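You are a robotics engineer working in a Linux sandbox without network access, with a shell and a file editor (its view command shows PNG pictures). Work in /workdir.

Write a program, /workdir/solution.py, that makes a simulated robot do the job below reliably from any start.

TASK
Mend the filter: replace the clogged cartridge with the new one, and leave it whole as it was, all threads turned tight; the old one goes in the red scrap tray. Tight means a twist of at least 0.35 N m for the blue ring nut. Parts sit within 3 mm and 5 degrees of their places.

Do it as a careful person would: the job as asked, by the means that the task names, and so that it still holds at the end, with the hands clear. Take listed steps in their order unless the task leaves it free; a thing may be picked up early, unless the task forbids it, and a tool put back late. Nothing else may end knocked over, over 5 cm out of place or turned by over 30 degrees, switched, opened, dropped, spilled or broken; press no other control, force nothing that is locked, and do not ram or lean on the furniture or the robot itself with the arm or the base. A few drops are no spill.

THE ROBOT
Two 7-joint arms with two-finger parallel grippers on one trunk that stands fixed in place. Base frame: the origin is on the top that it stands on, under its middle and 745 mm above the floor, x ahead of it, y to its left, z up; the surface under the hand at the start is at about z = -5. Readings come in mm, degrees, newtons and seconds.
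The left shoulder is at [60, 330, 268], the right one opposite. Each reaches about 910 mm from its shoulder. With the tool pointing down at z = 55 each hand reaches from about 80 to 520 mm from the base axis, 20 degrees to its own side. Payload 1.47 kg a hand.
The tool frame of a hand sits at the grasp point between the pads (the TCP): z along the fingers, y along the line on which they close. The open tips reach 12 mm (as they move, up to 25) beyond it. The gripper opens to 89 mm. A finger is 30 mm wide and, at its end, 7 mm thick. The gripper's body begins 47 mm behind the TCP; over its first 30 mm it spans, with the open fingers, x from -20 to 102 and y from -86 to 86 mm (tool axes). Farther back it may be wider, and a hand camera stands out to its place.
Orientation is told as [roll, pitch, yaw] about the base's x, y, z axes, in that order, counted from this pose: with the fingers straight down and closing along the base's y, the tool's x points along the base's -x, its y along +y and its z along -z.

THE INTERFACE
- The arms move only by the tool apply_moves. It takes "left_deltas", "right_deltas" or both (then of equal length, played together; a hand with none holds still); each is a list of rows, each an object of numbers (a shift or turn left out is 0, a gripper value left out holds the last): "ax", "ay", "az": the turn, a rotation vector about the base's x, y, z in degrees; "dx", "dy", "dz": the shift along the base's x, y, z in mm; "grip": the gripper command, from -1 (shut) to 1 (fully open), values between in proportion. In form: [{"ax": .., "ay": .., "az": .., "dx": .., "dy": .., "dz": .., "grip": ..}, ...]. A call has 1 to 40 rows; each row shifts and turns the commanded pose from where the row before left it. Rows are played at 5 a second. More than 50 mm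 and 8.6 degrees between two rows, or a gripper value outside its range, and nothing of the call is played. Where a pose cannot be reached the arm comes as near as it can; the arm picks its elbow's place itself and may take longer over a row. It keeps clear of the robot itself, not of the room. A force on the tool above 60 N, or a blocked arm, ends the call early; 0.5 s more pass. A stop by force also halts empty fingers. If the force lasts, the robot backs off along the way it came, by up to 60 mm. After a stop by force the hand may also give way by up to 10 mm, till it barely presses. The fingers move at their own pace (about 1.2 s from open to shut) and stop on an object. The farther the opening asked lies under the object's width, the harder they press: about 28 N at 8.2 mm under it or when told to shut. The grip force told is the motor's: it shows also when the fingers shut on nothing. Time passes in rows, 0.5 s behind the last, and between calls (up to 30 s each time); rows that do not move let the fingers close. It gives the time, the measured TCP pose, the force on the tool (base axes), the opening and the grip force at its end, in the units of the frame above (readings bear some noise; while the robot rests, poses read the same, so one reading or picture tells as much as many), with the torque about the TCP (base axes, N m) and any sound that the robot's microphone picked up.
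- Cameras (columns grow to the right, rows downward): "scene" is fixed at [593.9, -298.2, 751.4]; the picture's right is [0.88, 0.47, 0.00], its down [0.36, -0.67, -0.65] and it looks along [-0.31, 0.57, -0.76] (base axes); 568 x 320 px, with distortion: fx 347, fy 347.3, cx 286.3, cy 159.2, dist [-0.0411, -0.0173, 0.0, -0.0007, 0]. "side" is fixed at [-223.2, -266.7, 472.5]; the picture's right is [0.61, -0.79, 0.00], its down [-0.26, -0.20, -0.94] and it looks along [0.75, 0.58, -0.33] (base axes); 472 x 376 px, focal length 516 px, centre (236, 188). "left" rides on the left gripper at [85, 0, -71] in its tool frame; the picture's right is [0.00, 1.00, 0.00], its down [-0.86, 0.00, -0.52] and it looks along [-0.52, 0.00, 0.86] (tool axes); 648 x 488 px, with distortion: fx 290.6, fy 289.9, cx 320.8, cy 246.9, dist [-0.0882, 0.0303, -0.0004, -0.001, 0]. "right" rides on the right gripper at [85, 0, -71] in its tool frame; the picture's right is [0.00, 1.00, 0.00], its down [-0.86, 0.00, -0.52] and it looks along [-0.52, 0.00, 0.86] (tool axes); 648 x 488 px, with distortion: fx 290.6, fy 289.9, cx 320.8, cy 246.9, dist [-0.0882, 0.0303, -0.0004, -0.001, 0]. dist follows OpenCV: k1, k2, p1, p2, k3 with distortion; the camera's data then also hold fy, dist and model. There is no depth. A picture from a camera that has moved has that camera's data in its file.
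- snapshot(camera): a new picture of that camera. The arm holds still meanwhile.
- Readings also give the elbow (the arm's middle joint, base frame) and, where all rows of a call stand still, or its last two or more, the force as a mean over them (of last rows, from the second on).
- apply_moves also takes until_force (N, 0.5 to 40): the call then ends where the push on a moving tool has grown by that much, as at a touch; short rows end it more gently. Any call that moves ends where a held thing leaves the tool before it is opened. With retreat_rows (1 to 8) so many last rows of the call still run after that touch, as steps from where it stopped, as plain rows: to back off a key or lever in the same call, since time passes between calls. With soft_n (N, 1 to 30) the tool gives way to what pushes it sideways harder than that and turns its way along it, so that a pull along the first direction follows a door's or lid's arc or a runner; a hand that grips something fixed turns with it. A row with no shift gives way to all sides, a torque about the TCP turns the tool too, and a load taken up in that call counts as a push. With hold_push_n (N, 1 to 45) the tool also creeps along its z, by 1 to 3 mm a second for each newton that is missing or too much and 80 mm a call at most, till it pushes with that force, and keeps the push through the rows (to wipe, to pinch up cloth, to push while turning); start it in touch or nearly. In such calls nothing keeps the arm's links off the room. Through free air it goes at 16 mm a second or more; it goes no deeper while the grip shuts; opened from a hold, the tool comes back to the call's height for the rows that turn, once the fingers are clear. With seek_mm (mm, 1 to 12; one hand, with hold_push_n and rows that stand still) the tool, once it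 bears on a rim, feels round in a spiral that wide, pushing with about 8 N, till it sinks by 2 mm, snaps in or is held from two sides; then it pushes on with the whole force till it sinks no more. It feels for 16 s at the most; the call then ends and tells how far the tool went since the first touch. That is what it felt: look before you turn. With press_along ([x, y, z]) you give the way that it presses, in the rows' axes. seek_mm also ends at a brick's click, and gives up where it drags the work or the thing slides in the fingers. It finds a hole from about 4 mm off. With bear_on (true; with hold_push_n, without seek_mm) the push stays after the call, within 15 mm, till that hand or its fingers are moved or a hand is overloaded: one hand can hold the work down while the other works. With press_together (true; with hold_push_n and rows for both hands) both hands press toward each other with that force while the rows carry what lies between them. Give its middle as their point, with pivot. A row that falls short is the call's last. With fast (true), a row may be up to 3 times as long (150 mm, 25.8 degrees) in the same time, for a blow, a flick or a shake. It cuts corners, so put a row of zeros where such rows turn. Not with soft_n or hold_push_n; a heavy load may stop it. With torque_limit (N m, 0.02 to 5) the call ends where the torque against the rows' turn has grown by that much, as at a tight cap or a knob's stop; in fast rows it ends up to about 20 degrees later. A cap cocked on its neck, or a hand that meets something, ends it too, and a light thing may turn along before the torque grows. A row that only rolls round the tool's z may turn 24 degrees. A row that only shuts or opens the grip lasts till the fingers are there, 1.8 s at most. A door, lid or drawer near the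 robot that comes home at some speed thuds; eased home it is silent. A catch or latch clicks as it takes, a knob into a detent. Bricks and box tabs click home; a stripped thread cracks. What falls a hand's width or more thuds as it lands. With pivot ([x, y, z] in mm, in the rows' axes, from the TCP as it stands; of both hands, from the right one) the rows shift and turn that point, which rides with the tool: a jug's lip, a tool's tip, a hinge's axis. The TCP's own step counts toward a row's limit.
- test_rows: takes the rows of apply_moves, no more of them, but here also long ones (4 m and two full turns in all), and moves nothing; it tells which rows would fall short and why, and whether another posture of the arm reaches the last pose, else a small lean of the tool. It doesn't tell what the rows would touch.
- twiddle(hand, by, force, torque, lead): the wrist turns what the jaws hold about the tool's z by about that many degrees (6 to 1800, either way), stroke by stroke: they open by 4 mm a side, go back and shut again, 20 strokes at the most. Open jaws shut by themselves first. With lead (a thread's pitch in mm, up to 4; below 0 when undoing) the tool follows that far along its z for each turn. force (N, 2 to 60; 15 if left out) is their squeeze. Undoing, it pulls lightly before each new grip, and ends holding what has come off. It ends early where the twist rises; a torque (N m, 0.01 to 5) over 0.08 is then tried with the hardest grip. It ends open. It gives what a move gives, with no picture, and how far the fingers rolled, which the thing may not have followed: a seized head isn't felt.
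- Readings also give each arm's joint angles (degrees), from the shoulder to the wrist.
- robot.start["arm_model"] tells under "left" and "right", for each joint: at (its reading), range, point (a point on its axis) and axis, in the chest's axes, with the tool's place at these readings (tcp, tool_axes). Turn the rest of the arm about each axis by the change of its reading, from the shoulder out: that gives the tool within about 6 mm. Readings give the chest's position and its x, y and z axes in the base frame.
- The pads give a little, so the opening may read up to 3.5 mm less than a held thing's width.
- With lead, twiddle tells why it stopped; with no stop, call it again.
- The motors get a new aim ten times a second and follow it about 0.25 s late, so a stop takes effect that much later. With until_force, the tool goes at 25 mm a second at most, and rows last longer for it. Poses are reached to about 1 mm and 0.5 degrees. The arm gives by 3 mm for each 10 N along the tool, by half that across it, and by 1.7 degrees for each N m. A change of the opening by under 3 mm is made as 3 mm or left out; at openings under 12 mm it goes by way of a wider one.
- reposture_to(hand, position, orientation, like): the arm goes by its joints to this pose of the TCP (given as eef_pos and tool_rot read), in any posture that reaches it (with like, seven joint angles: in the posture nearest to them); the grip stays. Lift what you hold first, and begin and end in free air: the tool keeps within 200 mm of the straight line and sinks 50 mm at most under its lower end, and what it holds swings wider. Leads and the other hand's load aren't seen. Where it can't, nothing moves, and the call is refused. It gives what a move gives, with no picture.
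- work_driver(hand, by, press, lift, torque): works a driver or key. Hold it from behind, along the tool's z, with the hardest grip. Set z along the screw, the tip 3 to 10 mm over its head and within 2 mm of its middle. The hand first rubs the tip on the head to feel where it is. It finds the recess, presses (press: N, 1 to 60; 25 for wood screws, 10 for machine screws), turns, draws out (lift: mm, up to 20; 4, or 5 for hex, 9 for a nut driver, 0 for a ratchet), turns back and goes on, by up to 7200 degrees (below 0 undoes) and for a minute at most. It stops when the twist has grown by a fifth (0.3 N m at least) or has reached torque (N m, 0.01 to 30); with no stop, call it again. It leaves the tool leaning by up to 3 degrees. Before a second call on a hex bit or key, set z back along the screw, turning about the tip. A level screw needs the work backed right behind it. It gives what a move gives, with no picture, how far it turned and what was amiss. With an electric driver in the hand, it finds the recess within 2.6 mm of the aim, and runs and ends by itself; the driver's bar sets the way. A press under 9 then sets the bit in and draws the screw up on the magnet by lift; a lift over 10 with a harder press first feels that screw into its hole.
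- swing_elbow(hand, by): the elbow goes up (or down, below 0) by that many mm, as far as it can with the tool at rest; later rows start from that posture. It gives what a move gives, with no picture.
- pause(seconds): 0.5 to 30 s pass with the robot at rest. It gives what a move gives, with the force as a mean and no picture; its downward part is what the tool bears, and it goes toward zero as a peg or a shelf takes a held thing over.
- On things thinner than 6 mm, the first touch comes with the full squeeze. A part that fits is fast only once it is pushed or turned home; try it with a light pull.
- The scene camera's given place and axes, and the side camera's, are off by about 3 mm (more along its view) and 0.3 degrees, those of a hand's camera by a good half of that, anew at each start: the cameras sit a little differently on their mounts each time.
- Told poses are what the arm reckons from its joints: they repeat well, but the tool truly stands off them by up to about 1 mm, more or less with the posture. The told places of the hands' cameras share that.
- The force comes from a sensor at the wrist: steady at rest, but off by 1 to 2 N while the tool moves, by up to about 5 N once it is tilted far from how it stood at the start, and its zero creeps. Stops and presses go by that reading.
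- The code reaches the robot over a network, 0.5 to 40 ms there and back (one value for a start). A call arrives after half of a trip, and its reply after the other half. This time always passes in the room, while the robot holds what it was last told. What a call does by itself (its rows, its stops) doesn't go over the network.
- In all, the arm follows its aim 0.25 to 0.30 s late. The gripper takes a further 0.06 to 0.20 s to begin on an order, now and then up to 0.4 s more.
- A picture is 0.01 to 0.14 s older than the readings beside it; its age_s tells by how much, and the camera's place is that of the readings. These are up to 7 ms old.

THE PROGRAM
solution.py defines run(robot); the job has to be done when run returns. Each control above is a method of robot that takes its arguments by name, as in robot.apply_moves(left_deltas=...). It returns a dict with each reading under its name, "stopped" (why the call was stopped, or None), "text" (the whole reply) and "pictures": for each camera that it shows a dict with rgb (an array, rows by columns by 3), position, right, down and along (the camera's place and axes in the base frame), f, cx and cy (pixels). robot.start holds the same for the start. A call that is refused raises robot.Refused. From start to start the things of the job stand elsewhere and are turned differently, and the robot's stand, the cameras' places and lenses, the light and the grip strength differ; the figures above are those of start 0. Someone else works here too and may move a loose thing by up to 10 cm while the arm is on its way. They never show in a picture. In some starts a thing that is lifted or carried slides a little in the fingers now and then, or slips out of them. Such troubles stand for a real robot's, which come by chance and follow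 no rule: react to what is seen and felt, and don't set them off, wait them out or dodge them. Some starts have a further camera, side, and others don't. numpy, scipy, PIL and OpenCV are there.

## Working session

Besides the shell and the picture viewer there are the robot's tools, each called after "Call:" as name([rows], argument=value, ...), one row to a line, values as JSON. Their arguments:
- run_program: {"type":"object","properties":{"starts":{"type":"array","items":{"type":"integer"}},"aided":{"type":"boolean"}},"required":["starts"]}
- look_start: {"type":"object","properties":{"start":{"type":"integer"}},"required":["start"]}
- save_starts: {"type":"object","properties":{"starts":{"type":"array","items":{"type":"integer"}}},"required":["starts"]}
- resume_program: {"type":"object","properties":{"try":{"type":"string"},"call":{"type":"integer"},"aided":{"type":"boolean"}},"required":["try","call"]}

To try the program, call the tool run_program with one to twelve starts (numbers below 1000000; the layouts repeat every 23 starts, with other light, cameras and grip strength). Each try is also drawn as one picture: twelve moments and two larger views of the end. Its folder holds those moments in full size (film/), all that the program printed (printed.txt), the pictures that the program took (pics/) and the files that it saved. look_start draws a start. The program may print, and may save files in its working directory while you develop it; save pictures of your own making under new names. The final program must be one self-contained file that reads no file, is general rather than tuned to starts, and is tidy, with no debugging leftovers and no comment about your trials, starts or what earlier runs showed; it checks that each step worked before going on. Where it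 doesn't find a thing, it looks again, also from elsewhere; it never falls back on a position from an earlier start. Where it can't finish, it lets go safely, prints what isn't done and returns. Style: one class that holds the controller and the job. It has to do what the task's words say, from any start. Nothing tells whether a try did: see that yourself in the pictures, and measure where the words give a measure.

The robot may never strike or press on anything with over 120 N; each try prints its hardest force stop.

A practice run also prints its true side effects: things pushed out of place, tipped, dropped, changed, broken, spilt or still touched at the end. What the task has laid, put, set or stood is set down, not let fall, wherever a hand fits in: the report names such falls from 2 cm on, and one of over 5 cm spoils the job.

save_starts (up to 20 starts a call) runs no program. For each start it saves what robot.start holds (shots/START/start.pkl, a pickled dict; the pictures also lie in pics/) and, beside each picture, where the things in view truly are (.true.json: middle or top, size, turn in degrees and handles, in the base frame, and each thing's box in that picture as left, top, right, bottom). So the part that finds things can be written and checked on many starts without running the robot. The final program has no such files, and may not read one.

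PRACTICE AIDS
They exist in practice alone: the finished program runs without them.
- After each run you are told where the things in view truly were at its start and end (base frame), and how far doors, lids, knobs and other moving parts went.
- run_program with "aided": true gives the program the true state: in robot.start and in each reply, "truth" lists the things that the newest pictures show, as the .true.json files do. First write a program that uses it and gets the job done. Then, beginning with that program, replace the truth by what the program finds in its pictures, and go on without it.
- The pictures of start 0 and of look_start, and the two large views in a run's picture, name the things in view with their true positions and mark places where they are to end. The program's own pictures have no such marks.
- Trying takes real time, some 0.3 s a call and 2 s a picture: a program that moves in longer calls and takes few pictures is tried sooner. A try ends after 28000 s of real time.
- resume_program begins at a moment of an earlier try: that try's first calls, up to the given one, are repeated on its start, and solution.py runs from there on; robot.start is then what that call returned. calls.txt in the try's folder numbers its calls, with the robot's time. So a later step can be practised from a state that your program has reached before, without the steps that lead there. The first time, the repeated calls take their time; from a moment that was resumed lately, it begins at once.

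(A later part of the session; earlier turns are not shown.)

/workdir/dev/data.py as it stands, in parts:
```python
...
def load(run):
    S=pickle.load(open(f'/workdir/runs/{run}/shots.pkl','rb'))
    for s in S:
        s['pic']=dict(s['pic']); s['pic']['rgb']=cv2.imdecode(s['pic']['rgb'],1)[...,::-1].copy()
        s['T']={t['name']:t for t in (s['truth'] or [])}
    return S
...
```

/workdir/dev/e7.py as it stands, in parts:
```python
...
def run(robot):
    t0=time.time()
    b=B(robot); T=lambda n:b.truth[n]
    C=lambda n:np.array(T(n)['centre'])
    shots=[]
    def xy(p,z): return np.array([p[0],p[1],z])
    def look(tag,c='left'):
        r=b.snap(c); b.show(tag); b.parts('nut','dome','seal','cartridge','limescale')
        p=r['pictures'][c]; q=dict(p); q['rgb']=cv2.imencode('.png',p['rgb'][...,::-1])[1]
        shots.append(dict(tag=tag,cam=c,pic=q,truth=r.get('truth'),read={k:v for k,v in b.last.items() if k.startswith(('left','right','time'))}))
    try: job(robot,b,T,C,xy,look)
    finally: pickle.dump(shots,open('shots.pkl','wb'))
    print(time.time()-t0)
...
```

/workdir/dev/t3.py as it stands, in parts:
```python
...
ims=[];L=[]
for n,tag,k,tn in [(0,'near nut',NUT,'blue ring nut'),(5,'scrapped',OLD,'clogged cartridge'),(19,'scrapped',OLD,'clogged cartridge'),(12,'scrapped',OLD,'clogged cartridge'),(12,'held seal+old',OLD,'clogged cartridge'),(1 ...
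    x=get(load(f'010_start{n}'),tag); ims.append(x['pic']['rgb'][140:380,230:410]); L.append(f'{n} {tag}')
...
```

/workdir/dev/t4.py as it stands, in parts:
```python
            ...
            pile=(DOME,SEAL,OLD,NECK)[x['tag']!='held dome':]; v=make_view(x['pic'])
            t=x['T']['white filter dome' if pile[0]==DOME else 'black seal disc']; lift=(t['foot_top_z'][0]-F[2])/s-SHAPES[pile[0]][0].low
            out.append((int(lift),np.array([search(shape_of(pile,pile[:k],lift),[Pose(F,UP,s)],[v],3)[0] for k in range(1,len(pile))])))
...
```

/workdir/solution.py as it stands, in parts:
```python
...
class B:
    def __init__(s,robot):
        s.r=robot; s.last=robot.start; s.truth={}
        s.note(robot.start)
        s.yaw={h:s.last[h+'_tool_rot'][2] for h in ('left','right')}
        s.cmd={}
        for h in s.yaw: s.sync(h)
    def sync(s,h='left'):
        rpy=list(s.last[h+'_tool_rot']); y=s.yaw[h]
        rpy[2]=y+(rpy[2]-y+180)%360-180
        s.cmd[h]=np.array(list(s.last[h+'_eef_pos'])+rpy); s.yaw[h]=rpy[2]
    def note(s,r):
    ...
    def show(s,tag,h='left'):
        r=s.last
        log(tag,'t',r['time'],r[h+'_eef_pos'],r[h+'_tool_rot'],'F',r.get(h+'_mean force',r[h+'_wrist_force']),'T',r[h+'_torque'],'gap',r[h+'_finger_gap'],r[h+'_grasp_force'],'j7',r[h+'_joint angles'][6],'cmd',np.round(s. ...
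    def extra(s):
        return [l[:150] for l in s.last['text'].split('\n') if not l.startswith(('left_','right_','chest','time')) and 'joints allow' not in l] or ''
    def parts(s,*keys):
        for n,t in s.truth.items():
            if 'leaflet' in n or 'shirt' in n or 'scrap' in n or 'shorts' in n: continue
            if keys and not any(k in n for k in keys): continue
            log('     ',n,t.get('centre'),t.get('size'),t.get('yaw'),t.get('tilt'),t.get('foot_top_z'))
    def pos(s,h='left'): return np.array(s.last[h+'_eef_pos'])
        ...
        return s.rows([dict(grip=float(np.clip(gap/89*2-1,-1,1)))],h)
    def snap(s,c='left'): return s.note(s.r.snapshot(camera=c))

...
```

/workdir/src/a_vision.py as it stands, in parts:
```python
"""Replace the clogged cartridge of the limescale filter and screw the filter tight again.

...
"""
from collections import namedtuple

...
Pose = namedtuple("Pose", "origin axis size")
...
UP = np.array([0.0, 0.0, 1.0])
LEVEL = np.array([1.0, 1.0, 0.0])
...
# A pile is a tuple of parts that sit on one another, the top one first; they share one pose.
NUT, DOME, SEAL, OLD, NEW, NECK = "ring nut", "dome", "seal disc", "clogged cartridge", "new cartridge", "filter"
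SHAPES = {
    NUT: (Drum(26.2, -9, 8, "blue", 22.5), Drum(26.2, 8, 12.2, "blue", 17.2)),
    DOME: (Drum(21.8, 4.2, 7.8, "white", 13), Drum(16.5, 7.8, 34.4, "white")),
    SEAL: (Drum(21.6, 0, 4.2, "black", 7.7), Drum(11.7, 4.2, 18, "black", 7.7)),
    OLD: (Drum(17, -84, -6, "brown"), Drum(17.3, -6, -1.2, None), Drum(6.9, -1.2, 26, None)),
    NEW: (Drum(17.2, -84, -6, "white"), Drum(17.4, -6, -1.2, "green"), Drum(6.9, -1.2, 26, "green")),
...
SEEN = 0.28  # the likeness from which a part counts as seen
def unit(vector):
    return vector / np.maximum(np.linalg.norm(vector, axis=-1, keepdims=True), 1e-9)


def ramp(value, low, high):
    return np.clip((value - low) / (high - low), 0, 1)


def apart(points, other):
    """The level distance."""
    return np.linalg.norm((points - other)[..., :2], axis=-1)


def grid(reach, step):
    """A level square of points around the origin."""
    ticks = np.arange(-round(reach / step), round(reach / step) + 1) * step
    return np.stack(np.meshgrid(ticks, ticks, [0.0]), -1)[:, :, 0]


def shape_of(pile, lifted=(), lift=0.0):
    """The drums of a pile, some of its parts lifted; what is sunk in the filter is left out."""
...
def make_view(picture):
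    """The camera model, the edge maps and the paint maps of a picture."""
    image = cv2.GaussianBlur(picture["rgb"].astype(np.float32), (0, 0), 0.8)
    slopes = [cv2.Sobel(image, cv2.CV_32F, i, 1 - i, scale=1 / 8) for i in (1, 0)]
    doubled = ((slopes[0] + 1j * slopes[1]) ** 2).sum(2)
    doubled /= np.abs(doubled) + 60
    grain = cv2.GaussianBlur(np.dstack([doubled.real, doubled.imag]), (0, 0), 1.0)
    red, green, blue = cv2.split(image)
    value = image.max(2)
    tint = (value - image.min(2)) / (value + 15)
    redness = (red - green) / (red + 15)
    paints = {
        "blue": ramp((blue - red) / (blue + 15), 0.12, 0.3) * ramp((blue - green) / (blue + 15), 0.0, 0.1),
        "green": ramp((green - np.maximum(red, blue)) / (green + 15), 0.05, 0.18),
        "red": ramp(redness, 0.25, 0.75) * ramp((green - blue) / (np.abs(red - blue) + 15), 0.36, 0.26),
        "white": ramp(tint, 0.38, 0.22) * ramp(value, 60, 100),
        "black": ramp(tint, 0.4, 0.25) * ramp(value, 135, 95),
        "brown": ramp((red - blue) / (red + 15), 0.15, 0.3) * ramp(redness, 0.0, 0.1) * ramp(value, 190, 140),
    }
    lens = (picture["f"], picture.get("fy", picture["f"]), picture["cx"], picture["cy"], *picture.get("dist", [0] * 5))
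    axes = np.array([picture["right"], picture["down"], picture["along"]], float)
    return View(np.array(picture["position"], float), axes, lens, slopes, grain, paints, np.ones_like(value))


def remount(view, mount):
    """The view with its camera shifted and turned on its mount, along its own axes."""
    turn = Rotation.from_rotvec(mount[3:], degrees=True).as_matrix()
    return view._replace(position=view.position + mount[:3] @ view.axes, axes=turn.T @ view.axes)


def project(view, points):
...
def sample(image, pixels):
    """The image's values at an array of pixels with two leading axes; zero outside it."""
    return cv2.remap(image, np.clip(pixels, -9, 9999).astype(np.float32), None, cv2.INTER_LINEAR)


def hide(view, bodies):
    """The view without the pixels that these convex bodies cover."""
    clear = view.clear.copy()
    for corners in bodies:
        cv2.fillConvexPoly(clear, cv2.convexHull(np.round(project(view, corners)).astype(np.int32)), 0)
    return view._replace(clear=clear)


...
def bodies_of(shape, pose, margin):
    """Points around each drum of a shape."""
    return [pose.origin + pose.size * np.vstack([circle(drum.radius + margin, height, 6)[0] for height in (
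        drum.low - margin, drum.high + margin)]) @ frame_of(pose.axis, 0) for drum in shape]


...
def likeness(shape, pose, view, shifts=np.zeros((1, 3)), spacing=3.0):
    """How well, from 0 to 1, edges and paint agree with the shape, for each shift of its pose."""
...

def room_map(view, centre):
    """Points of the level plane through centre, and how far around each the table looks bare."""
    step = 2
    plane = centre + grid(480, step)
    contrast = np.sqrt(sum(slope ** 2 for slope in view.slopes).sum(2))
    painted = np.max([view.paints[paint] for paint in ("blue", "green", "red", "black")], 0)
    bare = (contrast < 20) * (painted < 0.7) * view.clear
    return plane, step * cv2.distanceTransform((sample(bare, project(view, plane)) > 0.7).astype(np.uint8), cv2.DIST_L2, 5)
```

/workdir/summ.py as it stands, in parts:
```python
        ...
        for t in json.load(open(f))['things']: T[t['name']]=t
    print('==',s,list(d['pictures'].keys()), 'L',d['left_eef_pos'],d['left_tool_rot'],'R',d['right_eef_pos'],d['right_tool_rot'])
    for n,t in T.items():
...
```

View /workdir/v.png

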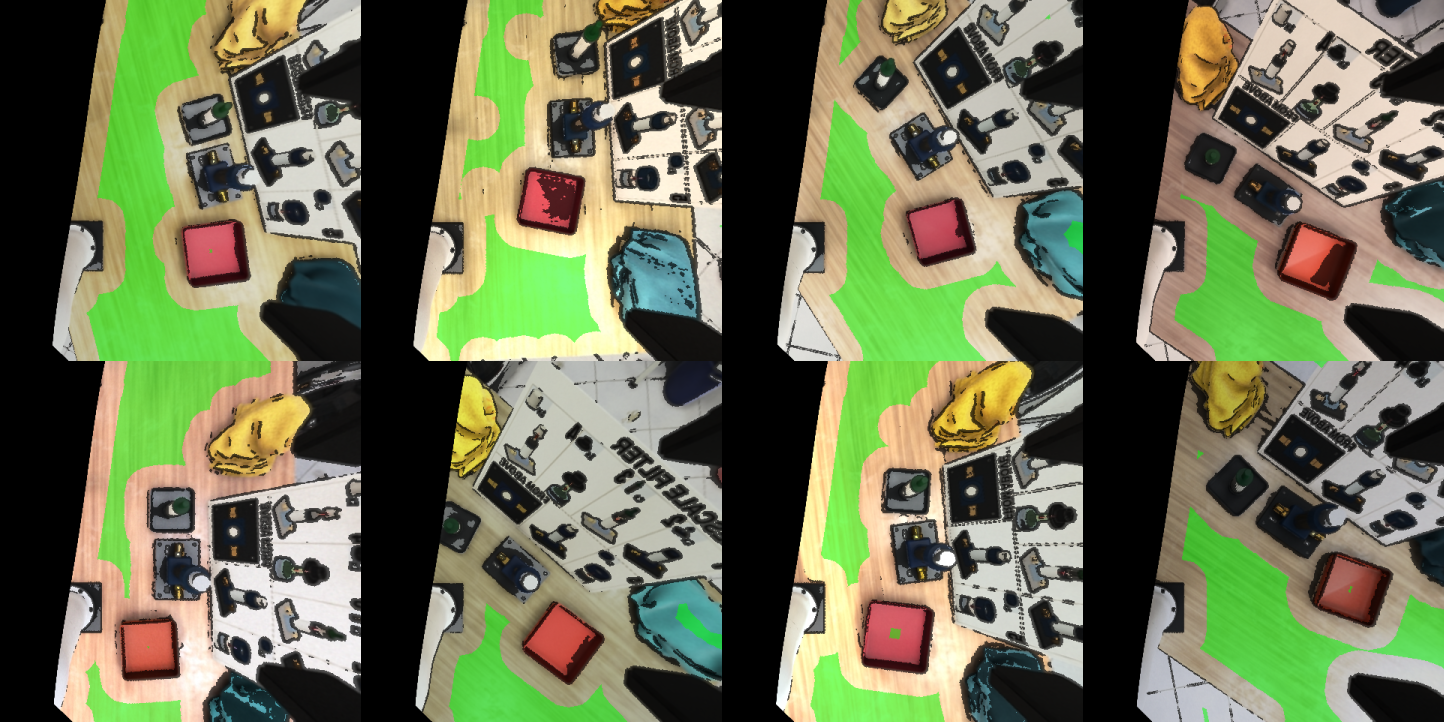

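```bash
cd /workdir; python3 - <<'E'
s=open('src/a_vision.py').read()
a=s.index('def room_map')
s=s[:a]+'''def room_map(view, centre):
    """Points of the level plane through centre, and how far around each the table looks bare."""
    step = 2
    plane = centre + grid(480, step)
    contrast = np.sqrt(sum(slope ** 2 for slope in view.slopes).sum(2))
    plain = (contrast < 20) * view.paints["wood"] * view.clear
    _, labels, stats, _ = cv2.connectedComponentsWithStats((sample(plain, project(view, plane)) < 0.6).astype(np.uint8))
    bare = (labels == 0) | (stats[labels, cv2.CC_STAT_AREA] < 30)
    room = step * cv2.distanceTransform(bare.astype(np.uint8), cv2.DIST_L2, 5)
    _, labels, stats, _ = cv2.connectedComponentsWithStats((room > 20).astype(np.uint8))
    return plane, room * (stats[labels, cv2.CC_STAT_AREA] * step ** 2 > 170 ** 2)
'''
s=s.replace('''        "brown":''','''        "wood": np.maximum(ramp((red - blue) / (red + 15), -0.06, 0.0) * ramp(value, 50, 70), ramp(image.min(2), 200, 220)),
        "brown":''')
open('src/a_vision.py','w').write(s)
E
cat > src/b_job.py <<'E'


# Where the fingertips go on each part, and how wide it is there.
GRIPS = {NUT: (-5.5, 52.5), DOME: (12, 32), SEAL: (7.5, 23.2), OLD: (3, 14), NEW: (3, 14)}
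# How far over its seat each part first meets the one below, if it misses the opening.
MOUTHS = {NEW: 84, SEAL: 26, DOME: 22, NUT: 45}
NECK_HEIGHT = 118  # of its rim over the table
TRAY_FLOOR = 4
LEFT_BASE, RIGHT_BASE = np.array([60.0, 330.0, 0.0]), np.array([60.0, -330.0, 0.0])
LOOKOUTS = (((265, 150, 450), -130), ((300, -10, 430), -120), ((400, 280, 430), -130), ((330, 130, 400), 40))
HANDOVER = np.array([340.0, 130.0, 390.0])
HANDOVER_BEARING = 70  # the way that the right hand points there
OPEN = 89


def tip_length(gap):
    """How far the fingertips reach beyond the grasp point at this opening."""
    return np.sqrt(55 ** 2 - (gap / 2 - 9) ** 2) - 30


def turn_of(angles):
    return Rotation.from_euler("xyz", angles, degrees=True)


def yaw_for(point, wrist):
    """The left hand's yaw over a point, with its last joint at about this angle."""
    x, y, _ = point - LEFT_BASE
    return np.degrees(np.arctan2(y, x)) + 180 + wrist


def heading(angle):
    return np.array([np.cos(np.radians(angle)), np.sin(np.radians(angle)), 0.0])


def row(shift=(0, 0, 0), turn=(0, 0, 0)):
    return dict(zip(("dx", "dy", "dz", "ax", "ay", "az"), map(float, (*shift, *turn))))


def grip_order(gap):
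    return float(np.clip(2 * gap / OPEN - 1, -1, 1))


class FilterMender:
    """Drives the arms and does the job. A step that did not work raises RuntimeError."""

    def __init__(self, robot):
        self.robot = robot
        self.reading = robot.start
        self.aim = np.array([*self.reading["left_eef_pos"], *self.reading["left_tool_rot"]])  # as commanded
        self.mount = np.zeros(6)  # the left camera's error on its mount
        self.size = 1.0
        self.table = -5.0
        self.tray = None
        self.overview = None
        self.piles = {}  # the pose of each pile that the left hand does not hold
        self.load = ()  # the pile that it holds,
        self.hold = None  # that pile's pose in the hand,
        self.hold_view = None  # and the view of it when it was gripped
        self.helper_holds = False
        self.scrapped = False
        self.tight = False

    # ---- The arms

    def read(self, name, hand="left"):
        return np.array(self.reading[f"{hand}_{name}"])

    def push(self):
        """The upward force on the left hand."""
        return self.reading.get("left_mean force", self.reading["left_wrist_force"])[2]

    def play(self, rows, hand="left", **limits):
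        """Play the rows, and tell whether they ran to their end."""
        for first in range(0, len(rows), 40):
            self.reading = self.robot.apply_moves(**{f"{hand}_deltas": rows[first:first + 40]}, **limits)
            if self.reading["stopped"]:
                return False
        return True

    def grip(self, gap, hand="left"):
        self.play([{"grip": grip_order(gap)}, {}], hand)
        return self.read("finger_gap", hand)

    def measured(self):
        """The left hand's pose, with its yaw unwrapped by the wrist's angle."""
        pose = np.concatenate([self.read("eef_pos"), self.read("tool_rot")])
        pose[5] += 360 * np.round((yaw_for(pose[:3], self.read("joint angles")[6]) - pose[5]) / 360)
        return pose

    def move(self, position=None, angles=None, step=30.0, turn=8.0, gap=None, settle=True, **limits):
        """Move the left hand; return False where one of the limits stopped it."""
        start = self.aim
        goal = np.concatenate([start[:3] if position is None else position, start[3:] if angles is None else angles])
        change = goal - start
        count = int(np.ceil(max(np.linalg.norm(change[:3]) / step, np.linalg.norm(change[3:]) / turn, 1)))
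        path = np.linspace(start, goal, count + 1)
        radii = apart(path[:, :3], LEFT_BASE)
        path[:, :3] += unit((path[:, :3] - LEFT_BASE) * LEVEL) * (min(radii[0], radii[-1], 260) - radii).clip(0)[:, None]
        rows = [row(b[:3] - a[:3], (turn_of(b[3:]) * turn_of(a[3:]).inv()).as_rotvec(degrees=True))
                for a, b in zip(path, path[1:])]
        if gap is not None:
            rows[0]["grip"] = grip_order(gap)
        through = self.play(rows + [{}, {}] * settle, **limits)
        reason = self.reading["stopped"] or ""
        if through:
            self.aim = goal
        elif "row's line" in self.reading["text"]:
            self.aim = start + change * ((self.read("eef_pos") - start[:3]) @ change[:3]) / (change[:3] @ change[:3])
        else:
            self.aim = self.measured()
        self.check_load(reason)
        if not through and not limits:
            raise RuntimeError(f"the left arm was stopped: {reason}")
        if through and not limits and np.linalg.norm(self.read("eef_pos") - goal[:3]) > 15:
            self.aim = self.measured()
            raise RuntimeError("the left arm fell short")
        return through

    def lift(self, height, **options):
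        return self.move(self.aim[:3] + height * UP, **options)

    def roll(self, angle, turn=23.0, **options):
        return self.move(angles=self.aim[3:] + angle * UP, turn=turn, **options)

    def reposture(self, hand, position, angles, like):
        angles = (np.array(angles, float) + 180) % 360 - 180
        self.reading = self.robot.reposture_to(hand=hand, position=list(map(float, position)),
                                               orientation=angles.tolist(), like=list(map(float, like)))
        if self.reading["stopped"]:
            raise RuntimeError(f"the {hand} arm was stopped: {self.reading['stopped']}")

    def safe_height(self):
        """The height at which the left hand and its load pass over the filter."""
        hanging = self.depth(self.load) - self.hold.origin[2] if self.load else 0
        return self.table + (NECK_HEIGHT + 36) * self.size + 22 + max(hanging, 20)

    def travel(self, point, yaw, height=0.0, gap=None):
        """Rise clear of the work, and go over a point."""
        height = max(height, self.safe_height())
        if self.aim[2] < self.safe_height() - 3:
            self.lift(self.safe_height() - self.aim[2], settle=False)
        self.move(point * LEVEL + height * UP, [0, 0, yaw], gap=gap)

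    def steer(self, hold, point, yaw, lever=0.0, **options):
        """Bring a pose held in the hand upright to a point; return the level error at lever along its axis."""
        angles = [np.degrees(np.arctan2(hold.axis[1], hold.axis[2])), -np.degrees(np.arcsin(hold.axis[0])), yaw]
        if not self.move(point - turn_of(angles).apply(hold.origin), angles, **options):
            raise RuntimeError("something is in the way")
        now = self.from_hand(hold)
        return (now.origin + lever * now.axis - point) * LEVEL

    def from_hand(self, pose):
        turn = turn_of(self.read("tool_rot"))
        return pose._replace(origin=self.read("eef_pos") + turn.apply(pose.origin), axis=turn.apply(pose.axis))

    def to_hand(self, pose):
        turn = turn_of(self.read("tool_rot")).inv()
        return pose._replace(origin=turn.apply(pose.origin - self.read("eef_pos")), axis=turn.apply(pose.axis))

    # ---- What is where

    def pile_with(self, name):
        return next(pile for pile in self.piles if name in pile)

    def depth(self, pile):
        """How far an upright pile reaches below its origin."""
        return -SHAPES[pile[-1]][0].low * self.size

    def check_load(self, reason):
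        if self.load and ("left the tool" in reason or self.read("finger_gap") < 0.5 * GRIPS[self.load[0]][1]):
            name = self.load[0]
            self.unload()
            raise RuntimeError(f"the {name} slipped out of the fingers")

    def unload(self):
        self.piles[self.load] = self.from_hand(self.hold)
        self.load = ()

    def clearance(self, point, yaw):
        """How far the hand's body, low over a point, stays from the tall things around it."""
        tall = [(np.zeros(3), 70), (LEFT_BASE, 90)]
        tall += [(pose.origin, 30) for pile, pose in self.piles.items()
                 if {NECK, OLD, NEW} & set(pile) and apart(pose.origin, point) > 20]
        tall += [(self.piles[self.pile_with(NECK)].origin + 150 * self.rear + along * np.cross(UP, self.rear), 0)
                 for along in range(-280, 161, 40)]
        places, radii = map(np.array, zip(*tall))
        local = turn_of([0, 0, -yaw]).apply(places - point)[:, :2]
        return (np.linalg.norm(local - np.clip(local, [-115, -86], [50, 86]), axis=1) - radii).min()

    def wrist_for(self, point):
        """The wrist angle with which to reach down to a point."""
        if point[2] > self.table + 80 * self.size:
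            return -90
        return max((-90, -60, -120, -30, -150, 30, 60, 90, 120, 150),
                   key=lambda wrist: min(self.clearance(point, yaw_for(point, wrist)), 30))

    # ---- Looking

    def look(self, at_load=False):
        """A view from the left hand, without the gripper and, unless wanted, without its load."""
        view = remount(make_view(self.robot.snapshot(camera="left")["pictures"]["left"]), self.mount)
        gap = self.read("finger_gap")
        sections = ((tip_length(gap) + 1, 11, gap / 2 + 9), (tip_length(gap) - 30, 17, gap / 2 + 24), (-47, 17, 90))
        finger = np.array([[x, y, -z] for z, half, outer in sections for x in (-half, half) for y in (gap / 2 - 1, outer)])
        body = np.array([[x, y, 47] for x in (-38, 20) for y in (-90, 90)])
        turn = turn_of(self.read("tool_rot"))
        view = hide(view, [self.read("eef_pos") + turn.apply(part) for part in (finger, finger * [1, -1, 1], body)])
        if self.load and not at_load:
            view = hide(view, bodies_of(shape_of(self.load), self.from_hand(self.hold), 2))
        return view

    def lookouts(self):
        """Views of the whole work place, from one place after another."""
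        for place, wrist in LOOKOUTS:
            place = np.array(place, float)
            self.travel(place, yaw_for(place, wrist), place[2])
            yield self.look()

    def guesses(self, pile, point):
        """The poses in which a pile may stand at a point."""
        if NECK in pile:
            sizes = [self.size] if self.mount.any() else [0.93, 1.0, 1.07]
            return [Pose(point * LEVEL + (self.table + NECK_HEIGHT * size) * UP, UP, size) for size in sizes]
        return [Pose(point * LEVEL + (self.table + 2 + self.depth(pile)) * UP, UP, self.size)]

    def find(self, pile, view):
        """Search the whole work place for a pile, in this view first and then from elsewhere."""
        for view in chain([view], self.lookouts()):
            score, pose = search(shape_of(pile), self.guesses(pile, HANDOVER), [view], 400)
            if score > SEEN:
                return pose
        raise RuntimeError(f"the {pile[-1]} is nowhere to be seen")

    def find_tray(self, view):
        for view in chain([view], self.lookouts()):
            middle = find_tray(view, HANDOVER * LEVEL + (self.table + 20) * UP)
            if middle is not None:
                return middle
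        raise RuntimeError("the scrap tray is nowhere to be seen")

    def views_around(self, pile, wrists, height=0.0):
        """Views of a pile from above, one for each wrist angle."""
        point = self.piles[pile].origin
        height = max(height, point[2] + 70)
        for wrist in wrists:
            yaw = yaw_for(point, wrist)
            place = point + (35 * heading(yaw) if self.load else 0)
            if self.aim[2] > self.safe_height() - 3 and abs(yaw - self.aim[5]) > 100:
                self.roll(yaw_for(self.aim[:3], wrist) - self.aim[5], settle=False)
            self.travel(place, yaw, height, gap=None if self.load else OPEN)
            yield self.look()

    def locate(self, pile):
        """Measure a pile from two opposite sides, so that the camera's errors cancel; end over it."""
        shape = shape_of(pile)
        for _ in range(4):
            pose = self.piles[pile]
            wrist = self.wrist_for(pose.origin)
            views = list(self.views_around(pile, (wrist - 180 * np.sign(wrist), wrist)))
            _, pose = search(shape, [pose._replace(origin=pose.origin + rise * UP) for rise in range(-8, 9, 4)], views, 12)
            pose, _ = refine(shape, pose, views, (5, 5, 5))
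            if min(likeness(shape, pose, view)[0] for view in views) > SEEN:
                self.piles[pile] = pose
                return pose
            self.piles[pile] = self.find(pile, views[-1])
        raise RuntimeError(f"the {pile[0]} cannot be made out")

    def survey(self):
        """Find the things, and measure the filter's size and the camera's error on it."""
        self.overview = next(self.lookouts())
        pile = (NUT, DOME, SEAL, OLD, NECK)
        shape = shape_of(pile)
        view = self.overview
        for _ in range(3):
            self.piles[pile] = pose = self.find(pile, view)
            views = [*self.views_around(pile, (-90, 90), 280), *self.views_around(pile, (150, 30, -90))]
            heights = [pose._replace(origin=pose.origin + rise * UP) for rise in range(-20, 21, 4)]
            _, pose = search(shape, heights, views, 18)
            pose, mount = refine(shape, pose, views, (5, 5, 8), growth=0.05, slack=1.5)
            view = views[-1]
            if min(likeness(shape, pose, remount(each, mount))[0] for each in views) > SEEN:
                break
        else:
            raise RuntimeError("the filter cannot be made out")
        self.piles[pile], self.mount, self.size = pose, mount, pose.size
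        self.table = pose.origin[2] - NECK_HEIGHT * pose.size
        self.overview = remount(self.overview, mount)
        self.piles[NEW, ] = self.find((NEW,), self.overview)
        self.tray = self.find_tray(self.overview)
        rear = unit(np.cross(self.tray - self.piles[NEW, ].origin, UP))
        self.rear = rear * np.sign(rear @ (pose.origin - LEFT_BASE / 2))

    def free_spot(self, view, near):
        """The bare place on the table that lies nearest to a point and has room for the hand, or None."""
        filter_place = self.piles[self.pile_with(NECK)].origin
        plane, room = room_map(view, filter_place * LEVEL + self.table * UP)
        free = (room > 55) & ((plane - filter_place) @ self.rear < 0) & (apart(plane, self.tray) > 150)
        free &= (apart(plane, LEFT_BASE) > 220) & (apart(plane, LEFT_BASE) < 520) & (apart(plane, 0) > 190) & (plane[..., 0] > 130)
        for pile, pose in self.piles.items():
            free &= apart(plane, pose.origin) > (145 if {NECK, OLD, NEW} & set(pile) else 85)
        return plane[free][apart(plane[free], near).argmin()] if free.any() else None

    def recheck_hold(self):
        """See whether the load has slid in the fingers since it was gripped, and allow for that."""
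        shape = shape_of(self.load)
        view = self.hand_view()
        before, _ = refine(shape, self.hold, [self.hold_view], (2, 1, 2), (0, 2, 0))
        now, _ = refine(shape, before, [view], (2, 1, 2), (0, 2, 0))
        self.note("hold", before.origin - self.hold.origin, before.axis, now.origin - before.origin, now.axis - before.axis,
                  likeness(shape, before, self.hold_view), likeness(shape, now, view))

    def note(self, *what):
        pass

    def hand_view(self):
        """A view of the load, in the hand's own frame."""
        view = self.look(at_load=True)
        turn = turn_of(self.read("tool_rot")).inv()
        return view._replace(position=turn.apply(view.position - self.read("eef_pos")), axes=turn.apply(view.axes))

    # ---- Taking and putting

    def grasp(self, pile):
        """Grip the top part of an upright pile from above."""
        tips, width = np.array(GRIPS[pile[0]]) * self.size
        pose = self.locate(pile)
        hold = Pose(-(tips + tip_length(width)) * UP, UP, self.size)
        yaw = self.aim[5]
        error = self.steer(hold, pose.origin + 42 * UP, yaw, gap=width + 26)
        error = self.steer(hold, pose.origin - error + 4 * UP, yaw, step=5, until_force=8)
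        self.steer(hold, pose.origin - error, yaw, step=2, until_force=8)
        if abs(self.grip(0) - width) > 3:
            self.grip(width + 26)
            raise RuntimeError(f"the fingers missed the {pile[0]}")
        hold = self.to_hand(pose)
        self.hold = hold._replace(origin=hold.origin * [1, 0, 1], axis=unit(hold.axis * [1, 0, 1]))
        self.hold_view = self.hand_view()

    def pull_off(self, pile):
        """Draw the gripped top part off its pile, and see which parts come with it."""
        pose = self.piles[pile]
        self.lift(16, step=4, until_force=30)
        self.lift(40, step=8)
        view = self.look()
        lift = (self.from_hand(self.hold).origin - pose.origin)[2] / self.size
        count = max(range(1, len(pile)), key=lambda n: search(shape_of(pile, pile[:n], lift), [pose], [view], 3)[0])
        self.load = pile[:count]
        self.piles[pile[count:]] = self.piles.pop(pile)
        if OLD in self.load:
            self.lift(45, step=8)

    def pick(self, pile):
        self.grasp(pile)
        del self.piles[pile]
        self.load = pile
        self.lift(20, step=6, settle=False)

    def release(self):
        gap = self.read("finger_gap")
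        self.unload()
        self.grip(gap + 20)
        self.lift(45, step=15, settle=False)

    def set_down(self, point):
        """Stand the load on the surface at a point, by touch."""
        self.recheck_hold()
        rest = point + self.depth(self.load) * UP
        self.steer(self.hold, rest + 20 * UP, self.aim[5], settle=False)
        if self.lift(-32, step=2.5, until_force=4):
            raise RuntimeError(f"nothing bears the {self.load[0]}")
        self.note("rest", self.from_hand(self.hold).origin - rest)
        if self.from_hand(self.hold).origin[2] > rest[2] + 10:
            raise RuntimeError(f"something is in the way of the {self.load[0]}")
        self.release()

    def park(self):
        """Stand the load on a bare place of the table."""
        spot = self.free_spot(self.overview, self.piles[self.pile_with(NECK)].origin)
        lookouts = self.lookouts()
        for _ in LOOKOUTS:
            if spot is None:
                self.overview = next(lookouts)
                spot = self.free_spot(self.overview, self.piles[self.pile_with(NECK)].origin)
                continue
            self.travel(spot, yaw_for(spot, self.wrist_for(spot)))
            planned, spot = spot, self.free_spot(self.look(), spot)
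            if spot is not None and apart(spot, planned) < 10:
                return self.set_down(spot)
        raise RuntimeError("there is no room on the table")

    def scrap(self):
        """Stand the old cartridge in the middle of the scrap tray."""
        for _ in range(3):
            yaw = yaw_for(self.tray, -90)
            self.travel(self.tray + 30 * heading(yaw), yaw, self.safe_height() + 40)
            planned, self.tray = self.tray, self.find_tray(self.look())
            if apart(self.tray, planned) < 15:
                break
        self.travel(self.tray, yaw_for(self.tray, -90))
        self.set_down(self.tray * LEVEL + (self.table + TRAY_FLOOR) * UP)
        place = self.locate((OLD,)).origin
        self.tray = self.find_tray(self.look())
        self.scrapped = apart(place, self.tray) < 50

    # ---- The right hand

    def move_helper(self, rows):
        if not self.play(rows + [{}], "right"):
            raise RuntimeError(f"the right arm was stopped: {self.reading['stopped']}")

    def slide_helper(self, length):
        self.move_helper([row(heading(HANDOVER_BEARING) * length / 6)] * 6)

    def swing_helper(self, angle):
        """Turn the right arm about its base."""
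        path = [turn_of([0, 0, part]).apply(self.read("eef_pos", "right") - RIGHT_BASE) for part in np.linspace(0, angle, 11)]
        self.move_helper([row(b - a, angle / 10 * UP) for a, b in zip(path, path[1:])])

    def rest_helper(self):
        self.reposture("right", [260, -420, 420], [0, 0, 30], [-25, -30, 0, 130, 0, 80, 125])

    def separate(self):
        """Let the right hand hold the old cartridge while the left one takes off what sticks on it."""
        self.travel(HANDOVER, HANDOVER_BEARING + 90, HANDOVER[2])
        self.recheck_hold()
        self.steer(self.hold, HANDOVER, HANDOVER_BEARING + 90)
        self.reposture("right", HANDOVER - 40 * UP - 120 * heading(HANDOVER_BEARING),
                       [0, 90, HANDOVER_BEARING - 180], [36, -47, 11, 165, 138, 41, -137])
        self.slide_helper(120)
        if abs(self.grip(0, "right") - 34 * self.size) > 4:
            raise RuntimeError("the right hand missed the old cartridge")
        self.unload()
        while self.pile_with(OLD) != (OLD,):
            self.pull_off(self.pile_with(OLD))
            self.slide_helper(-120)
            self.swing_helper(-40)
            self.park()
            self.travel(self.aim[:3], self.aim[5], HANDOVER[2] + 90)
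            self.travel(HANDOVER, HANDOVER_BEARING + 90, HANDOVER[2] + 90)
            self.swing_helper(40)
            self.slide_helper(120)
            self.grasp(self.pile_with(OLD))
        del self.piles[OLD, ]
        self.load = (OLD,)
        self.grip(OPEN, "right")
        self.slide_helper(-120)
        self.rest_helper()

    # ---- Work on the filter

    def bear_down(self, depth):
        """Press the gripped filter on the table, so that it does not turn with the nut.

        The arm springs outward as it gives, so the aim is drawn in toward its base as well.
        """
        self.move(self.aim[:3] - depth * (UP + 0.25 * unit((self.aim[:3] - LEFT_BASE) * LEVEL)), step=2)

    def regrip_nut(self, wrist, height):
        """Let go of the nut, wind the wrist to this angle, and grip the nut again at this height."""
        width = GRIPS[NUT][1] * self.size
        centre = self.read("eef_pos") * LEVEL + height * UP
        self.grip(width + 14)
        self.roll(30 * round((wrist - self.read("joint angles")[6]) / 30), settle=False)
        self.move(self.aim[:3] + (centre - self.read("eef_pos")) * [0.7, 0.7, 1], settle=False)
        if abs(self.grip(0) - width) > 3:
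            self.grip(width + 26)
            raise RuntimeError("the fingers missed the ring nut")

    def unscrew(self, pile):
        """Turn the gripped nut until it lifts off its thread."""
        height = self.read("eef_pos")[2]
        self.bear_down(4)
        self.roll(30, turn=3, torque_limit=1.5)
        self.bear_down(-4)
        for stroke in range(9):
            self.regrip_nut(-135, height + 0.7)
            self.roll(270)
            height += 1.5 * (stroke < 4)
            if stroke >= 3:
                if self.lift(7, step=1.5, until_force=5) and self.push() > -4 and self.read("eef_pos")[2] > height + 4:
                    self.load = (NUT,)
                    self.piles[pile[1:]] = self.piles.pop(pile)
                    self.lift(45, step=10, settle=False)
                    return
                self.lift(height - self.aim[2])
        raise RuntimeError("the ring nut does not come off")

    def tighten(self):
        """Run the gripped nut down its thread, and pull it tight."""
        for _ in range(10):
            self.regrip_nut(135, self.read("eef_pos")[2])
            self.bear_down(1.5)
            if self.move(self.aim[:3] - 1.2 * UP, self.aim[3:] - 210 * UP, torque_limit=0.22):
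                continue
            self.bear_down(5.5)
            twists = [self.read("torque")[2]]
            while twists[-1] < 0.6 and len(twists) < 14 and (len(twists) < 4 or twists[-1] > 0.15):
                self.roll(-2, turn=1)
                twists.append(self.read("torque")[2])
            if max(twists) > 0.42:
                self.tight = True
                self.roll(1)
                self.bear_down(-4)
                self.grip(OPEN)
                self.lift(50, step=15, settle=False)
                return
        self.grip(OPEN)
        raise RuntimeError("the ring nut does not get tight")

    def fit(self):
        """Put the load on the filter: feel for the opening, then press it home."""
        below = self.pile_with(NECK)
        seat = self.locate(below).origin
        self.recheck_hold()
        yaw, lever = self.aim[5], -self.depth(self.load)
        mouth = MOUTHS[self.load[-1]] * self.size
        entered = {NEW: 81, SEAL: 23, DOME: 11, NUT: 11}[self.load[-1]] * self.size

        def height():
            return self.from_hand(self.hold).origin[2] - seat[2]

        self.travel(seat, yaw)
        error = self.steer(self.hold, seat + (mouth + 14) * UP, yaw, lever, step=15)
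        for probe in PROBES:
            point = seat + turn_of([0, 0, yaw]).apply([*probe, 0])
            for rise in (9, 6):
                error = self.steer(self.hold, point - error + (mouth + rise) * UP, yaw, lever, step=3)
            self.move(self.aim[:3] - (height() - min(entered - 6, 4) + 6) * UP, step=2, until_force=3.5)
            self.note("touch", probe, height(), entered)
            if height() < entered:
                break
            self.lift(mouth + 12 - height(), step=8, settle=False)
        else:
            raise RuntimeError(f"the {self.load[-1]} does not go on the filter")
        if NUT not in self.load:
            if height() > 12:
                self.lift(4 - height(), step=4, until_force=25)
            for force in (8, 16, 24):
                self.lift(-height() - 14, step=1.5, until_force=force)
                self.note("pressed", force, height())
                if height() < 2.5:
                    break
            else:
                raise RuntimeError(f"the {self.load[-1]} does not go home")
        self.piles[self.load + below] = self.piles.pop(below)
        placed, self.load = self.load, ()
        if NUT in placed:
            self.tighten()
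        else:
            self.grip(self.read("finger_gap") + 20)
            self.lift(45, step=15, settle=False)

    # ---- The job

    def prepare(self):
        """Put the right arm aside and bring the left one into its working posture."""
        rise = 420 - self.read("eef_pos", "right")[2]
        self.move_helper([row(rise / 5 * UP)] * 5)
        self.rest_helper()
        self.lift(420 - self.aim[2], settle=False)
        place, wrist = LOOKOUTS[0]
        yaw = yaw_for(np.array(place), wrist)
        self.reposture("left", place, [0, 0, yaw], [180 + wrist - yaw, -15, 0, 70, 0, 85, wrist])
        self.aim = np.array([*place, 0, 0, yaw])

    def advance(self):
        """Do the next step of the job, as things stand."""
        mounted = self.pile_with(NECK)
        if OLD in self.load:
            self.scrap() if self.load == (OLD,) else self.separate()
        elif self.load:
            self.fit() if self.scrapped else self.park()
        elif OLD in mounted:
            self.grasp(mounted)
            self.unscrew(mounted) if NUT in mounted else self.pull_off(mounted)
        elif not self.scrapped:
            self.pick(self.pile_with(OLD))
        elif NUT in mounted:
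            self.grasp(mounted)
            self.tighten()
        else:
            self.pick(self.pile_with(next(name for name in (NEW, SEAL, DOME, NUT) if name not in mounted)))

    def mend(self):
        self.prepare()
        self.survey()
        while not self.tight:
            self.advance()
        self.locate(self.pile_with(NECK))
        self.lift(100)


def run(robot):
    FilterMender(robot).mend()
E
sed -i 's/^from collections import namedtuple/from collections import namedtuple\nfrom itertools import chain/' src/a_vision.py
sed -i 's/^OPEN = 89/OPEN = 89\nPROBES = ((0, 0), (1.2, 0), (-1.2, 0), (0, 1.2), (0, -1.2), (2.4, 0), (-2.4, 0), (1.3, 1.3), (-1.3, 1.3), (1.3, -1.3), (-1.3, -1.3))/' src/b_job.py
cat > dev/tail.py <<'E'


# ================= dev only =================
import pickle, sys, traceback
np.set_printoptions(precision=2, suppress=True, linewidth=250)
LOG = open('log.txt', 'w')
def log(*a): print(*[round(float(x), 2) if isinstance(x, (float, np.floating)) else x for x in a], file=LOG, flush=True)
TN = {NUT: 'blue ring nut', DOME: 'white filter dome', SEAL: 'black seal disc', OLD: 'clogged cartridge', NEW: 'new cartridge', NECK: 'limescale filter', 'tray': 'red scrap tray', 'spares': 'spares tray'}
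def callers():
    return '/'.join(f.name for f in traceback.extract_stack() if hasattr(FilterMender, f.name) and f.name not in ('mend', 'advance', 'play', 'move', 'look', 'note', '__call__', '__init__'))
class Tap:
    def __init__(s, robot): s.r = robot; s.start = robot.start; s.Refused = robot.Refused; s.n = 0; s.shots = []; s.T = {}; s.job = None
    def __getattr__(s, name):
        def call(**kw):
            s.n += 1
            r = getattr(s.r, name)(**kw)
            if name == 'snapshot':
                c = kw['camera']; q = dict(r['pictures'][c]); q['rgb'] = cv2.imencode('.jpg', q['rgb'][..., ::-1], [cv2.IMWRITE_JPEG_QUALITY, 97, cv2.IMWRITE_JPEG_SAMPLING_FACTOR, cv2.IMWRITE_JPEG_SAMPLING_FACTOR_444])[1]
                j = s.job
                s.shots.append(dict(tag=callers(), n=s.n, cam=c, pic=q, truth=r.get('truth'), read={k: v for k, v in j.reading.items() if k.startswith(('left', 'right', 'time'))},
                                    mount=j.mount, size=j.size, table=j.table, load=j.load, hold=j.hold and tuple(j.hold), piles={k: tuple(v) for k, v in j.piles.items()}))
                for t in r.get('truth') or []:
                    if t['name'] in TN.values():
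                        d = [int(x) for x in (*t['centre'][:2], *t['foot_top_z'], t['yaw'], t['tilt'])]
                        if s.T.get(t['name']) != d: log('      true', t['name'], d)
                        s.T[t['name']] = d
            else:
                h = 'right' if 'right_deltas' in kw or kw.get('hand') == 'right' else 'left'
                extra = [l[:110] for l in r['text'].split('\n') if l and not l.startswith(('left_', 'right_', 'chest', 'time')) and 'joints allow' not in l]
                log(f'#{s.n}', callers(), h[0], 't%.0f' % r['time'], r[h + '_eef_pos'], r[h + '_tool_rot'], 'F', [round(x, 1) for x in r.get(h + '_mean force', r[h + '_wrist_force'])], 'T', r[h + '_torque'][2], 'gap', r[h + '_finger_gap'], 'j7 %.0f' % r[h + '_joint angles'][6], *extra)
            return r
        return call
_search, _refine = search, refine
def search(shape, guesses, views, reach, *a, **k):
    r = _search(shape, guesses, views, reach, *a, **k); log('   search', reach, r[0], r[1].origin, r[1].axis); return r
def refine(shape, pose, views, *a, **k):
    p, m = _refine(shape, pose, views, *a, **k)
    if len(views) > 1: log('   refine', p.origin, p.size, m if m.any() else '', np.array([likeness(shape, p, remount(v, m))[0] for v in views]))
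    return p, m
class Dev(FilterMender):
    def note(s, *a): log('  *', *a)
    def advance(s):
        log('== load', s.load, 'mounted', [p for p in s.piles if NECK in p]); return super().advance()
def run(robot):
    tap = Tap(robot); tap.job = Dev(tap)
    try: tap.job.mend()
    except Exception as e: log(traceback.format_exc()); print('EXC', repr(e))
    finally: pickle.dump(tap.shots, open('shots.pkl', 'wb'))
E
cat > build.sh <<'E'
cd /workdir
if [ "$1" = dev ]; then cat src/a_vision.py src/b_job.py dev/tail.py $2 > solution.py; else cat src/a_vision.py src/b_job.py > solution.py; fi
python3 -m pyflakes solution.py 2>/dev/null || python3 -m py_compile solution.py
E
chmod +x build.sh; ./build.sh dev; python3 -c "import cv2; print(cv2.__version__, cv2.IMWRITE_JPEG_SAMPLING_FACTOR_444)"
```

```text
4.12.0 1118481
```

```bash
cd /workdir; python3 - <<'E'
s=open('src/b_job.py').read()
s=s.replace('''        if point[2] > self.table + 80 * self.size:
            return -90
''','''        if point[2] > HANDOVER[2] - 60:
            return 105
''')
s=s.replace("HANDOVER_BEARING + 90","HANDOVER_BEARING + 180").replace("point[2] + 70)","point[2] + 80)")
s=s.replace('''            return 105
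''','''            return 105
        if point[2] > self.table + 105 * self.size:
            return -90
''')
s=s.replace("        self.tray = None\n","        self.tray = None\n        self.rear = None  # the way from the filter to the leaflet behind it\n")
open('src/b_job.py','w').write(s)
E
./build.sh dev
```

```text
(no output)
```

Call:
run_program(starts=[13,15,21,23], aided=true)

```text
start 13: the program ran to its end; ended at 567 s after 327 calls; force stops 0; side effects: none; picture: runs/013_start13/film.png
truly, at the start (base frame, mm): new cartridge middle [327.0, 71.0, 59.0], turned -90.0 degrees; white filter dome middle [341.0, 227.0, 141.0], turned -90.0 degrees; blue ring nut middle [341.0, 227.0, 122.0], turned -90.0 degrees; clogged cartridge middle [341.0, 227.0, 90.0], turned -90.0 degrees; filter scrap top [265.0, 429.0, 1.0], turned -94.0 degrees; spares tray middle [327.0, 71.0, 6.0], turned -90.0 degrees; limescale filter leaflet middle [527.0, 253.0, 130.0], turned -92.0 degrees; limescale filter middle [341.0, 227.0, 59.0], turned -90.0 degrees; yellow t-shirt middle [537.0, -112.0, 33.0], its own corners (two of the hem, then the upper outer ends) [[457.0, -108.0, -1.0], [532.0, -89.0, -1.0], [555.0, -210.0, -1.0], [476.0, -40.0, 0.0]], the middle of its top edge [629.0, -164.0, -1.0], 17% lying open; red scrap tray middle [265.0, 429.0, 12.0], turned -94.0 degrees; teal beach shorts middle [522.0, 648.0, 31.0], its own corners (two of the hem, then the upper outer ends) [[477.0, 659.0, -1.0], [486.0, 529.0, -1.0], [591.0, 531.0, 3.0], [615.0, 679.0, 0.0]], the middle of its top edge [543.0, 573.0, -1.0], 18% lying open
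truly, at the end (base frame, mm): new cartridge middle [341.0, 227.0, 90.0], turned -66.0 degrees; white filter dome middle [339.0, 227.0, 141.0], turned 5.0 degrees; blue ring nut middle [340.0, 227.0, 122.0], turned -172.0 degrees; clogged cartridge middle [266.0, 428.0, 59.0], turned -45.0 degrees; filter scrap top [265.0, 429.0, 1.0], turned -94.0 degrees; limescale filter middle [340.0, 227.0, 59.0], turned -90.0 degrees; limescale filter leaflet middle [527.0, 253.0, 130.0], turned -92.0 degrees; spares tray middle [327.0, 71.0, 6.0], turned -90.0 degrees; red scrap tray middle [265.0, 429.0, 12.0], turned -94.0 degrees

start 15: the program ran to its end; ended at 448 s after 274 calls; force stops 0; side effects: filter nut is still touched; picture: runs/013_start15/film.png
truly, at the start (base frame, mm): new cartridge middle [120.0, 114.0, 55.0], turned -152.0 degrees; white filter dome middle [281.0, 226.0, 133.0], turned -138.0 degrees; blue ring nut middle [281.0, 226.0, 115.0], turned -138.0 degrees; clogged cartridge middle [281.0, 226.0, 85.0], turned -138.0 degrees; filter scrap top [397.0, 411.0, 1.0], turned -143.0 degrees; red scrap tray middle [397.0, 411.0, 12.0], turned -143.0 degrees; limescale filter leaflet middle [386.0, 77.0, 130.0], turned -139.0 degrees; teal beach shorts middle [718.0, 368.0, 31.0], its own corners (two of the hem, then the upper outer ends) [[696.0, 409.0, -1.0], [605.0, 316.0, -1.0], [675.0, 238.0, 3.0], [803.0, 318.0, 0.0]], the middle of its top edge [675.0, 302.0, -1.0], 18% lying open; limescale filter middle [281.0, 226.0, 55.0], turned -138.0 degrees
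truly, at the end (base frame, mm): new cartridge middle [282.0, 225.0, 85.0], turned 77.0 degrees; black seal disc middle [283.0, 224.0, 122.0], turned -138.0 degrees; white filter dome middle [283.0, 225.0, 133.0], turned 72.0 degrees; blue ring nut middle [297.0, 255.0, 181.0], turned 162.0 degrees; clogged cartridge middle [395.0, 410.0, 55.0], turned -98.0 degrees; filter scrap top [398.0, 411.0, 1.0], turned -143.0 degrees; limescale filter middle [281.0, 225.0, 55.0], turned -137.0 degrees; limescale filter leaflet middle [386.0, 77.0, 130.0], turned -139.0 degrees; red scrap tray middle [398.0, 411.0, 12.0], turned -143.0 degrees; spares tray middle [120.0, 114.0, 5.0], turned -152.0 degrees
EXC RuntimeError('the dome cannot be made out')

start 21: the program ran to its end; ended at 542 s after 325 calls; force stops 0; side effects: none; picture: runs/013_start21/film.png
truly, at the start (base frame, mm): new cartridge middle [280.0, 10.0, 63.0], turned -135.0 degrees; white filter dome middle [431.0, 104.0, 148.0], turned -146.0 degrees; blue ring nut middle [431.0, 104.0, 128.0], turned -146.0 degrees; clogged cartridge middle [431.0, 104.0, 95.0], turned -146.0 degrees; filter scrap top [571.0, 274.0, 3.0], turned -160.0 degrees; limescale filter leaflet middle [558.0, -35.0, 132.0], turned -144.0 degrees; spares tray middle [280.0, 10.0, 8.0], turned -135.0 degrees; limescale filter middle [431.0, 104.0, 63.0], turned -146.0 degrees; red scrap tray middle [571.0, 274.0, 14.0], turned -160.0 degrees; yellow t-shirt middle [260.0, -248.0, 34.0], its own corners (two of the hem, then the upper outer ends) [[218.0, -179.0, 1.0], [276.0, -231.0, 0.0], [188.0, -317.0, 0.0], [286.0, -157.0, 2.0]], the middle of its top edge [268.0, -353.0, 0.0], 17% lying open
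truly, at the end (base frame, mm): new cartridge middle [431.0, 104.0, 95.0], turned -121.0 degrees; white filter dome middle [432.0, 105.0, 148.0], turned -153.0 degrees; blue ring nut middle [432.0, 104.0, 128.0], turned 30.0 degrees; clogged cartridge middle [573.0, 275.0, 62.0], turned -120.0 degrees; filter scrap top [571.0, 274.0, 3.0], turned -160.0 degrees; limescale filter middle [432.0, 104.0, 63.0], turned -146.0 degrees; limescale filter leaflet middle [558.0, -35.0, 132.0], turned -144.0 degrees; spares tray middle [280.0, 10.0, 8.0], turned -135.0 degrees; red scrap tray middle [571.0, 274.0, 14.0], turned -160.0 degrees; yellow t-shirt middle [260.0, -248.0, 34.0], its own corners (two of the hem, then the upper outer ends) [[218.0, -179.0, 1.0], [276.0, -231.0, 0.0], [188.0, -317.0, 0.0], [286.0, -157.0, 2.0]], the middle of its top edge [268.0, -353.0, 0.0], 17% lying open

start 23: the program ran to its end; ended at 550 s after 311 calls; force stops 0; side effects: none; picture: runs/013_start23/film.png
truly, at the start (base frame, mm): new cartridge middle [411.0, -5.0, 54.0], turned -106.0 degrees; white filter dome middle [436.0, 144.0, 133.0], turned -105.0 degrees; blue ring nut middle [436.0, 144.0, 114.0], turned -105.0 degrees; clogged cartridge middle [436.0, 144.0, 84.0], turned -105.0 degrees; filter scrap top [429.0, 340.0, -1.0], turned -98.0 degrees; limescale filter leaflet middle [617.0, 66.0, 127.0], turned -103.0 degrees; spares tray middle [411.0, -5.0, 3.0], turned -106.0 degrees; limescale filter middle [436.0, 144.0, 54.0], turned -105.0 degrees; red scrap tray middle [429.0, 340.0, 10.0], turned -98.0 degrees; yellow t-shirt middle [537.0, -233.0, 30.0], its own corners (two of the hem, then the upper outer ends) [[461.0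, -209.0, -4.0], [539.0, -210.0, -4.0], [529.0, -333.0, -4.0], [497.0, -148.0, -2.0]], the middle of its top edge [613.0, -308.0, -4.0], 17% lying open
truly, at the end (base frame, mm): new cartridge middle [437.0, 145.0, 84.0], turned -88.0 degrees; white filter dome middle [436.0, 145.0, 133.0], turned -104.0 degrees; blue ring nut middle [436.0, 145.0, 114.0], turned 49.0 degrees; clogged cartridge middle [426.0, 344.0, 54.0], turned -77.0 degrees; filter scrap top [429.0, 340.0, -1.0], turned -98.0 degrees; limescale filter middle [436.0, 145.0, 54.0], turned -105.0 degrees; limescale filter leaflet middle [617.0, 66.0, 127.0], turned -103.0 degrees; spares tray middle [411.0, -5.0, 3.0], turned -106.0 degrees; red scrap tray middle [429.0, 340.0, 10.0], turned -98.0 degrees
```

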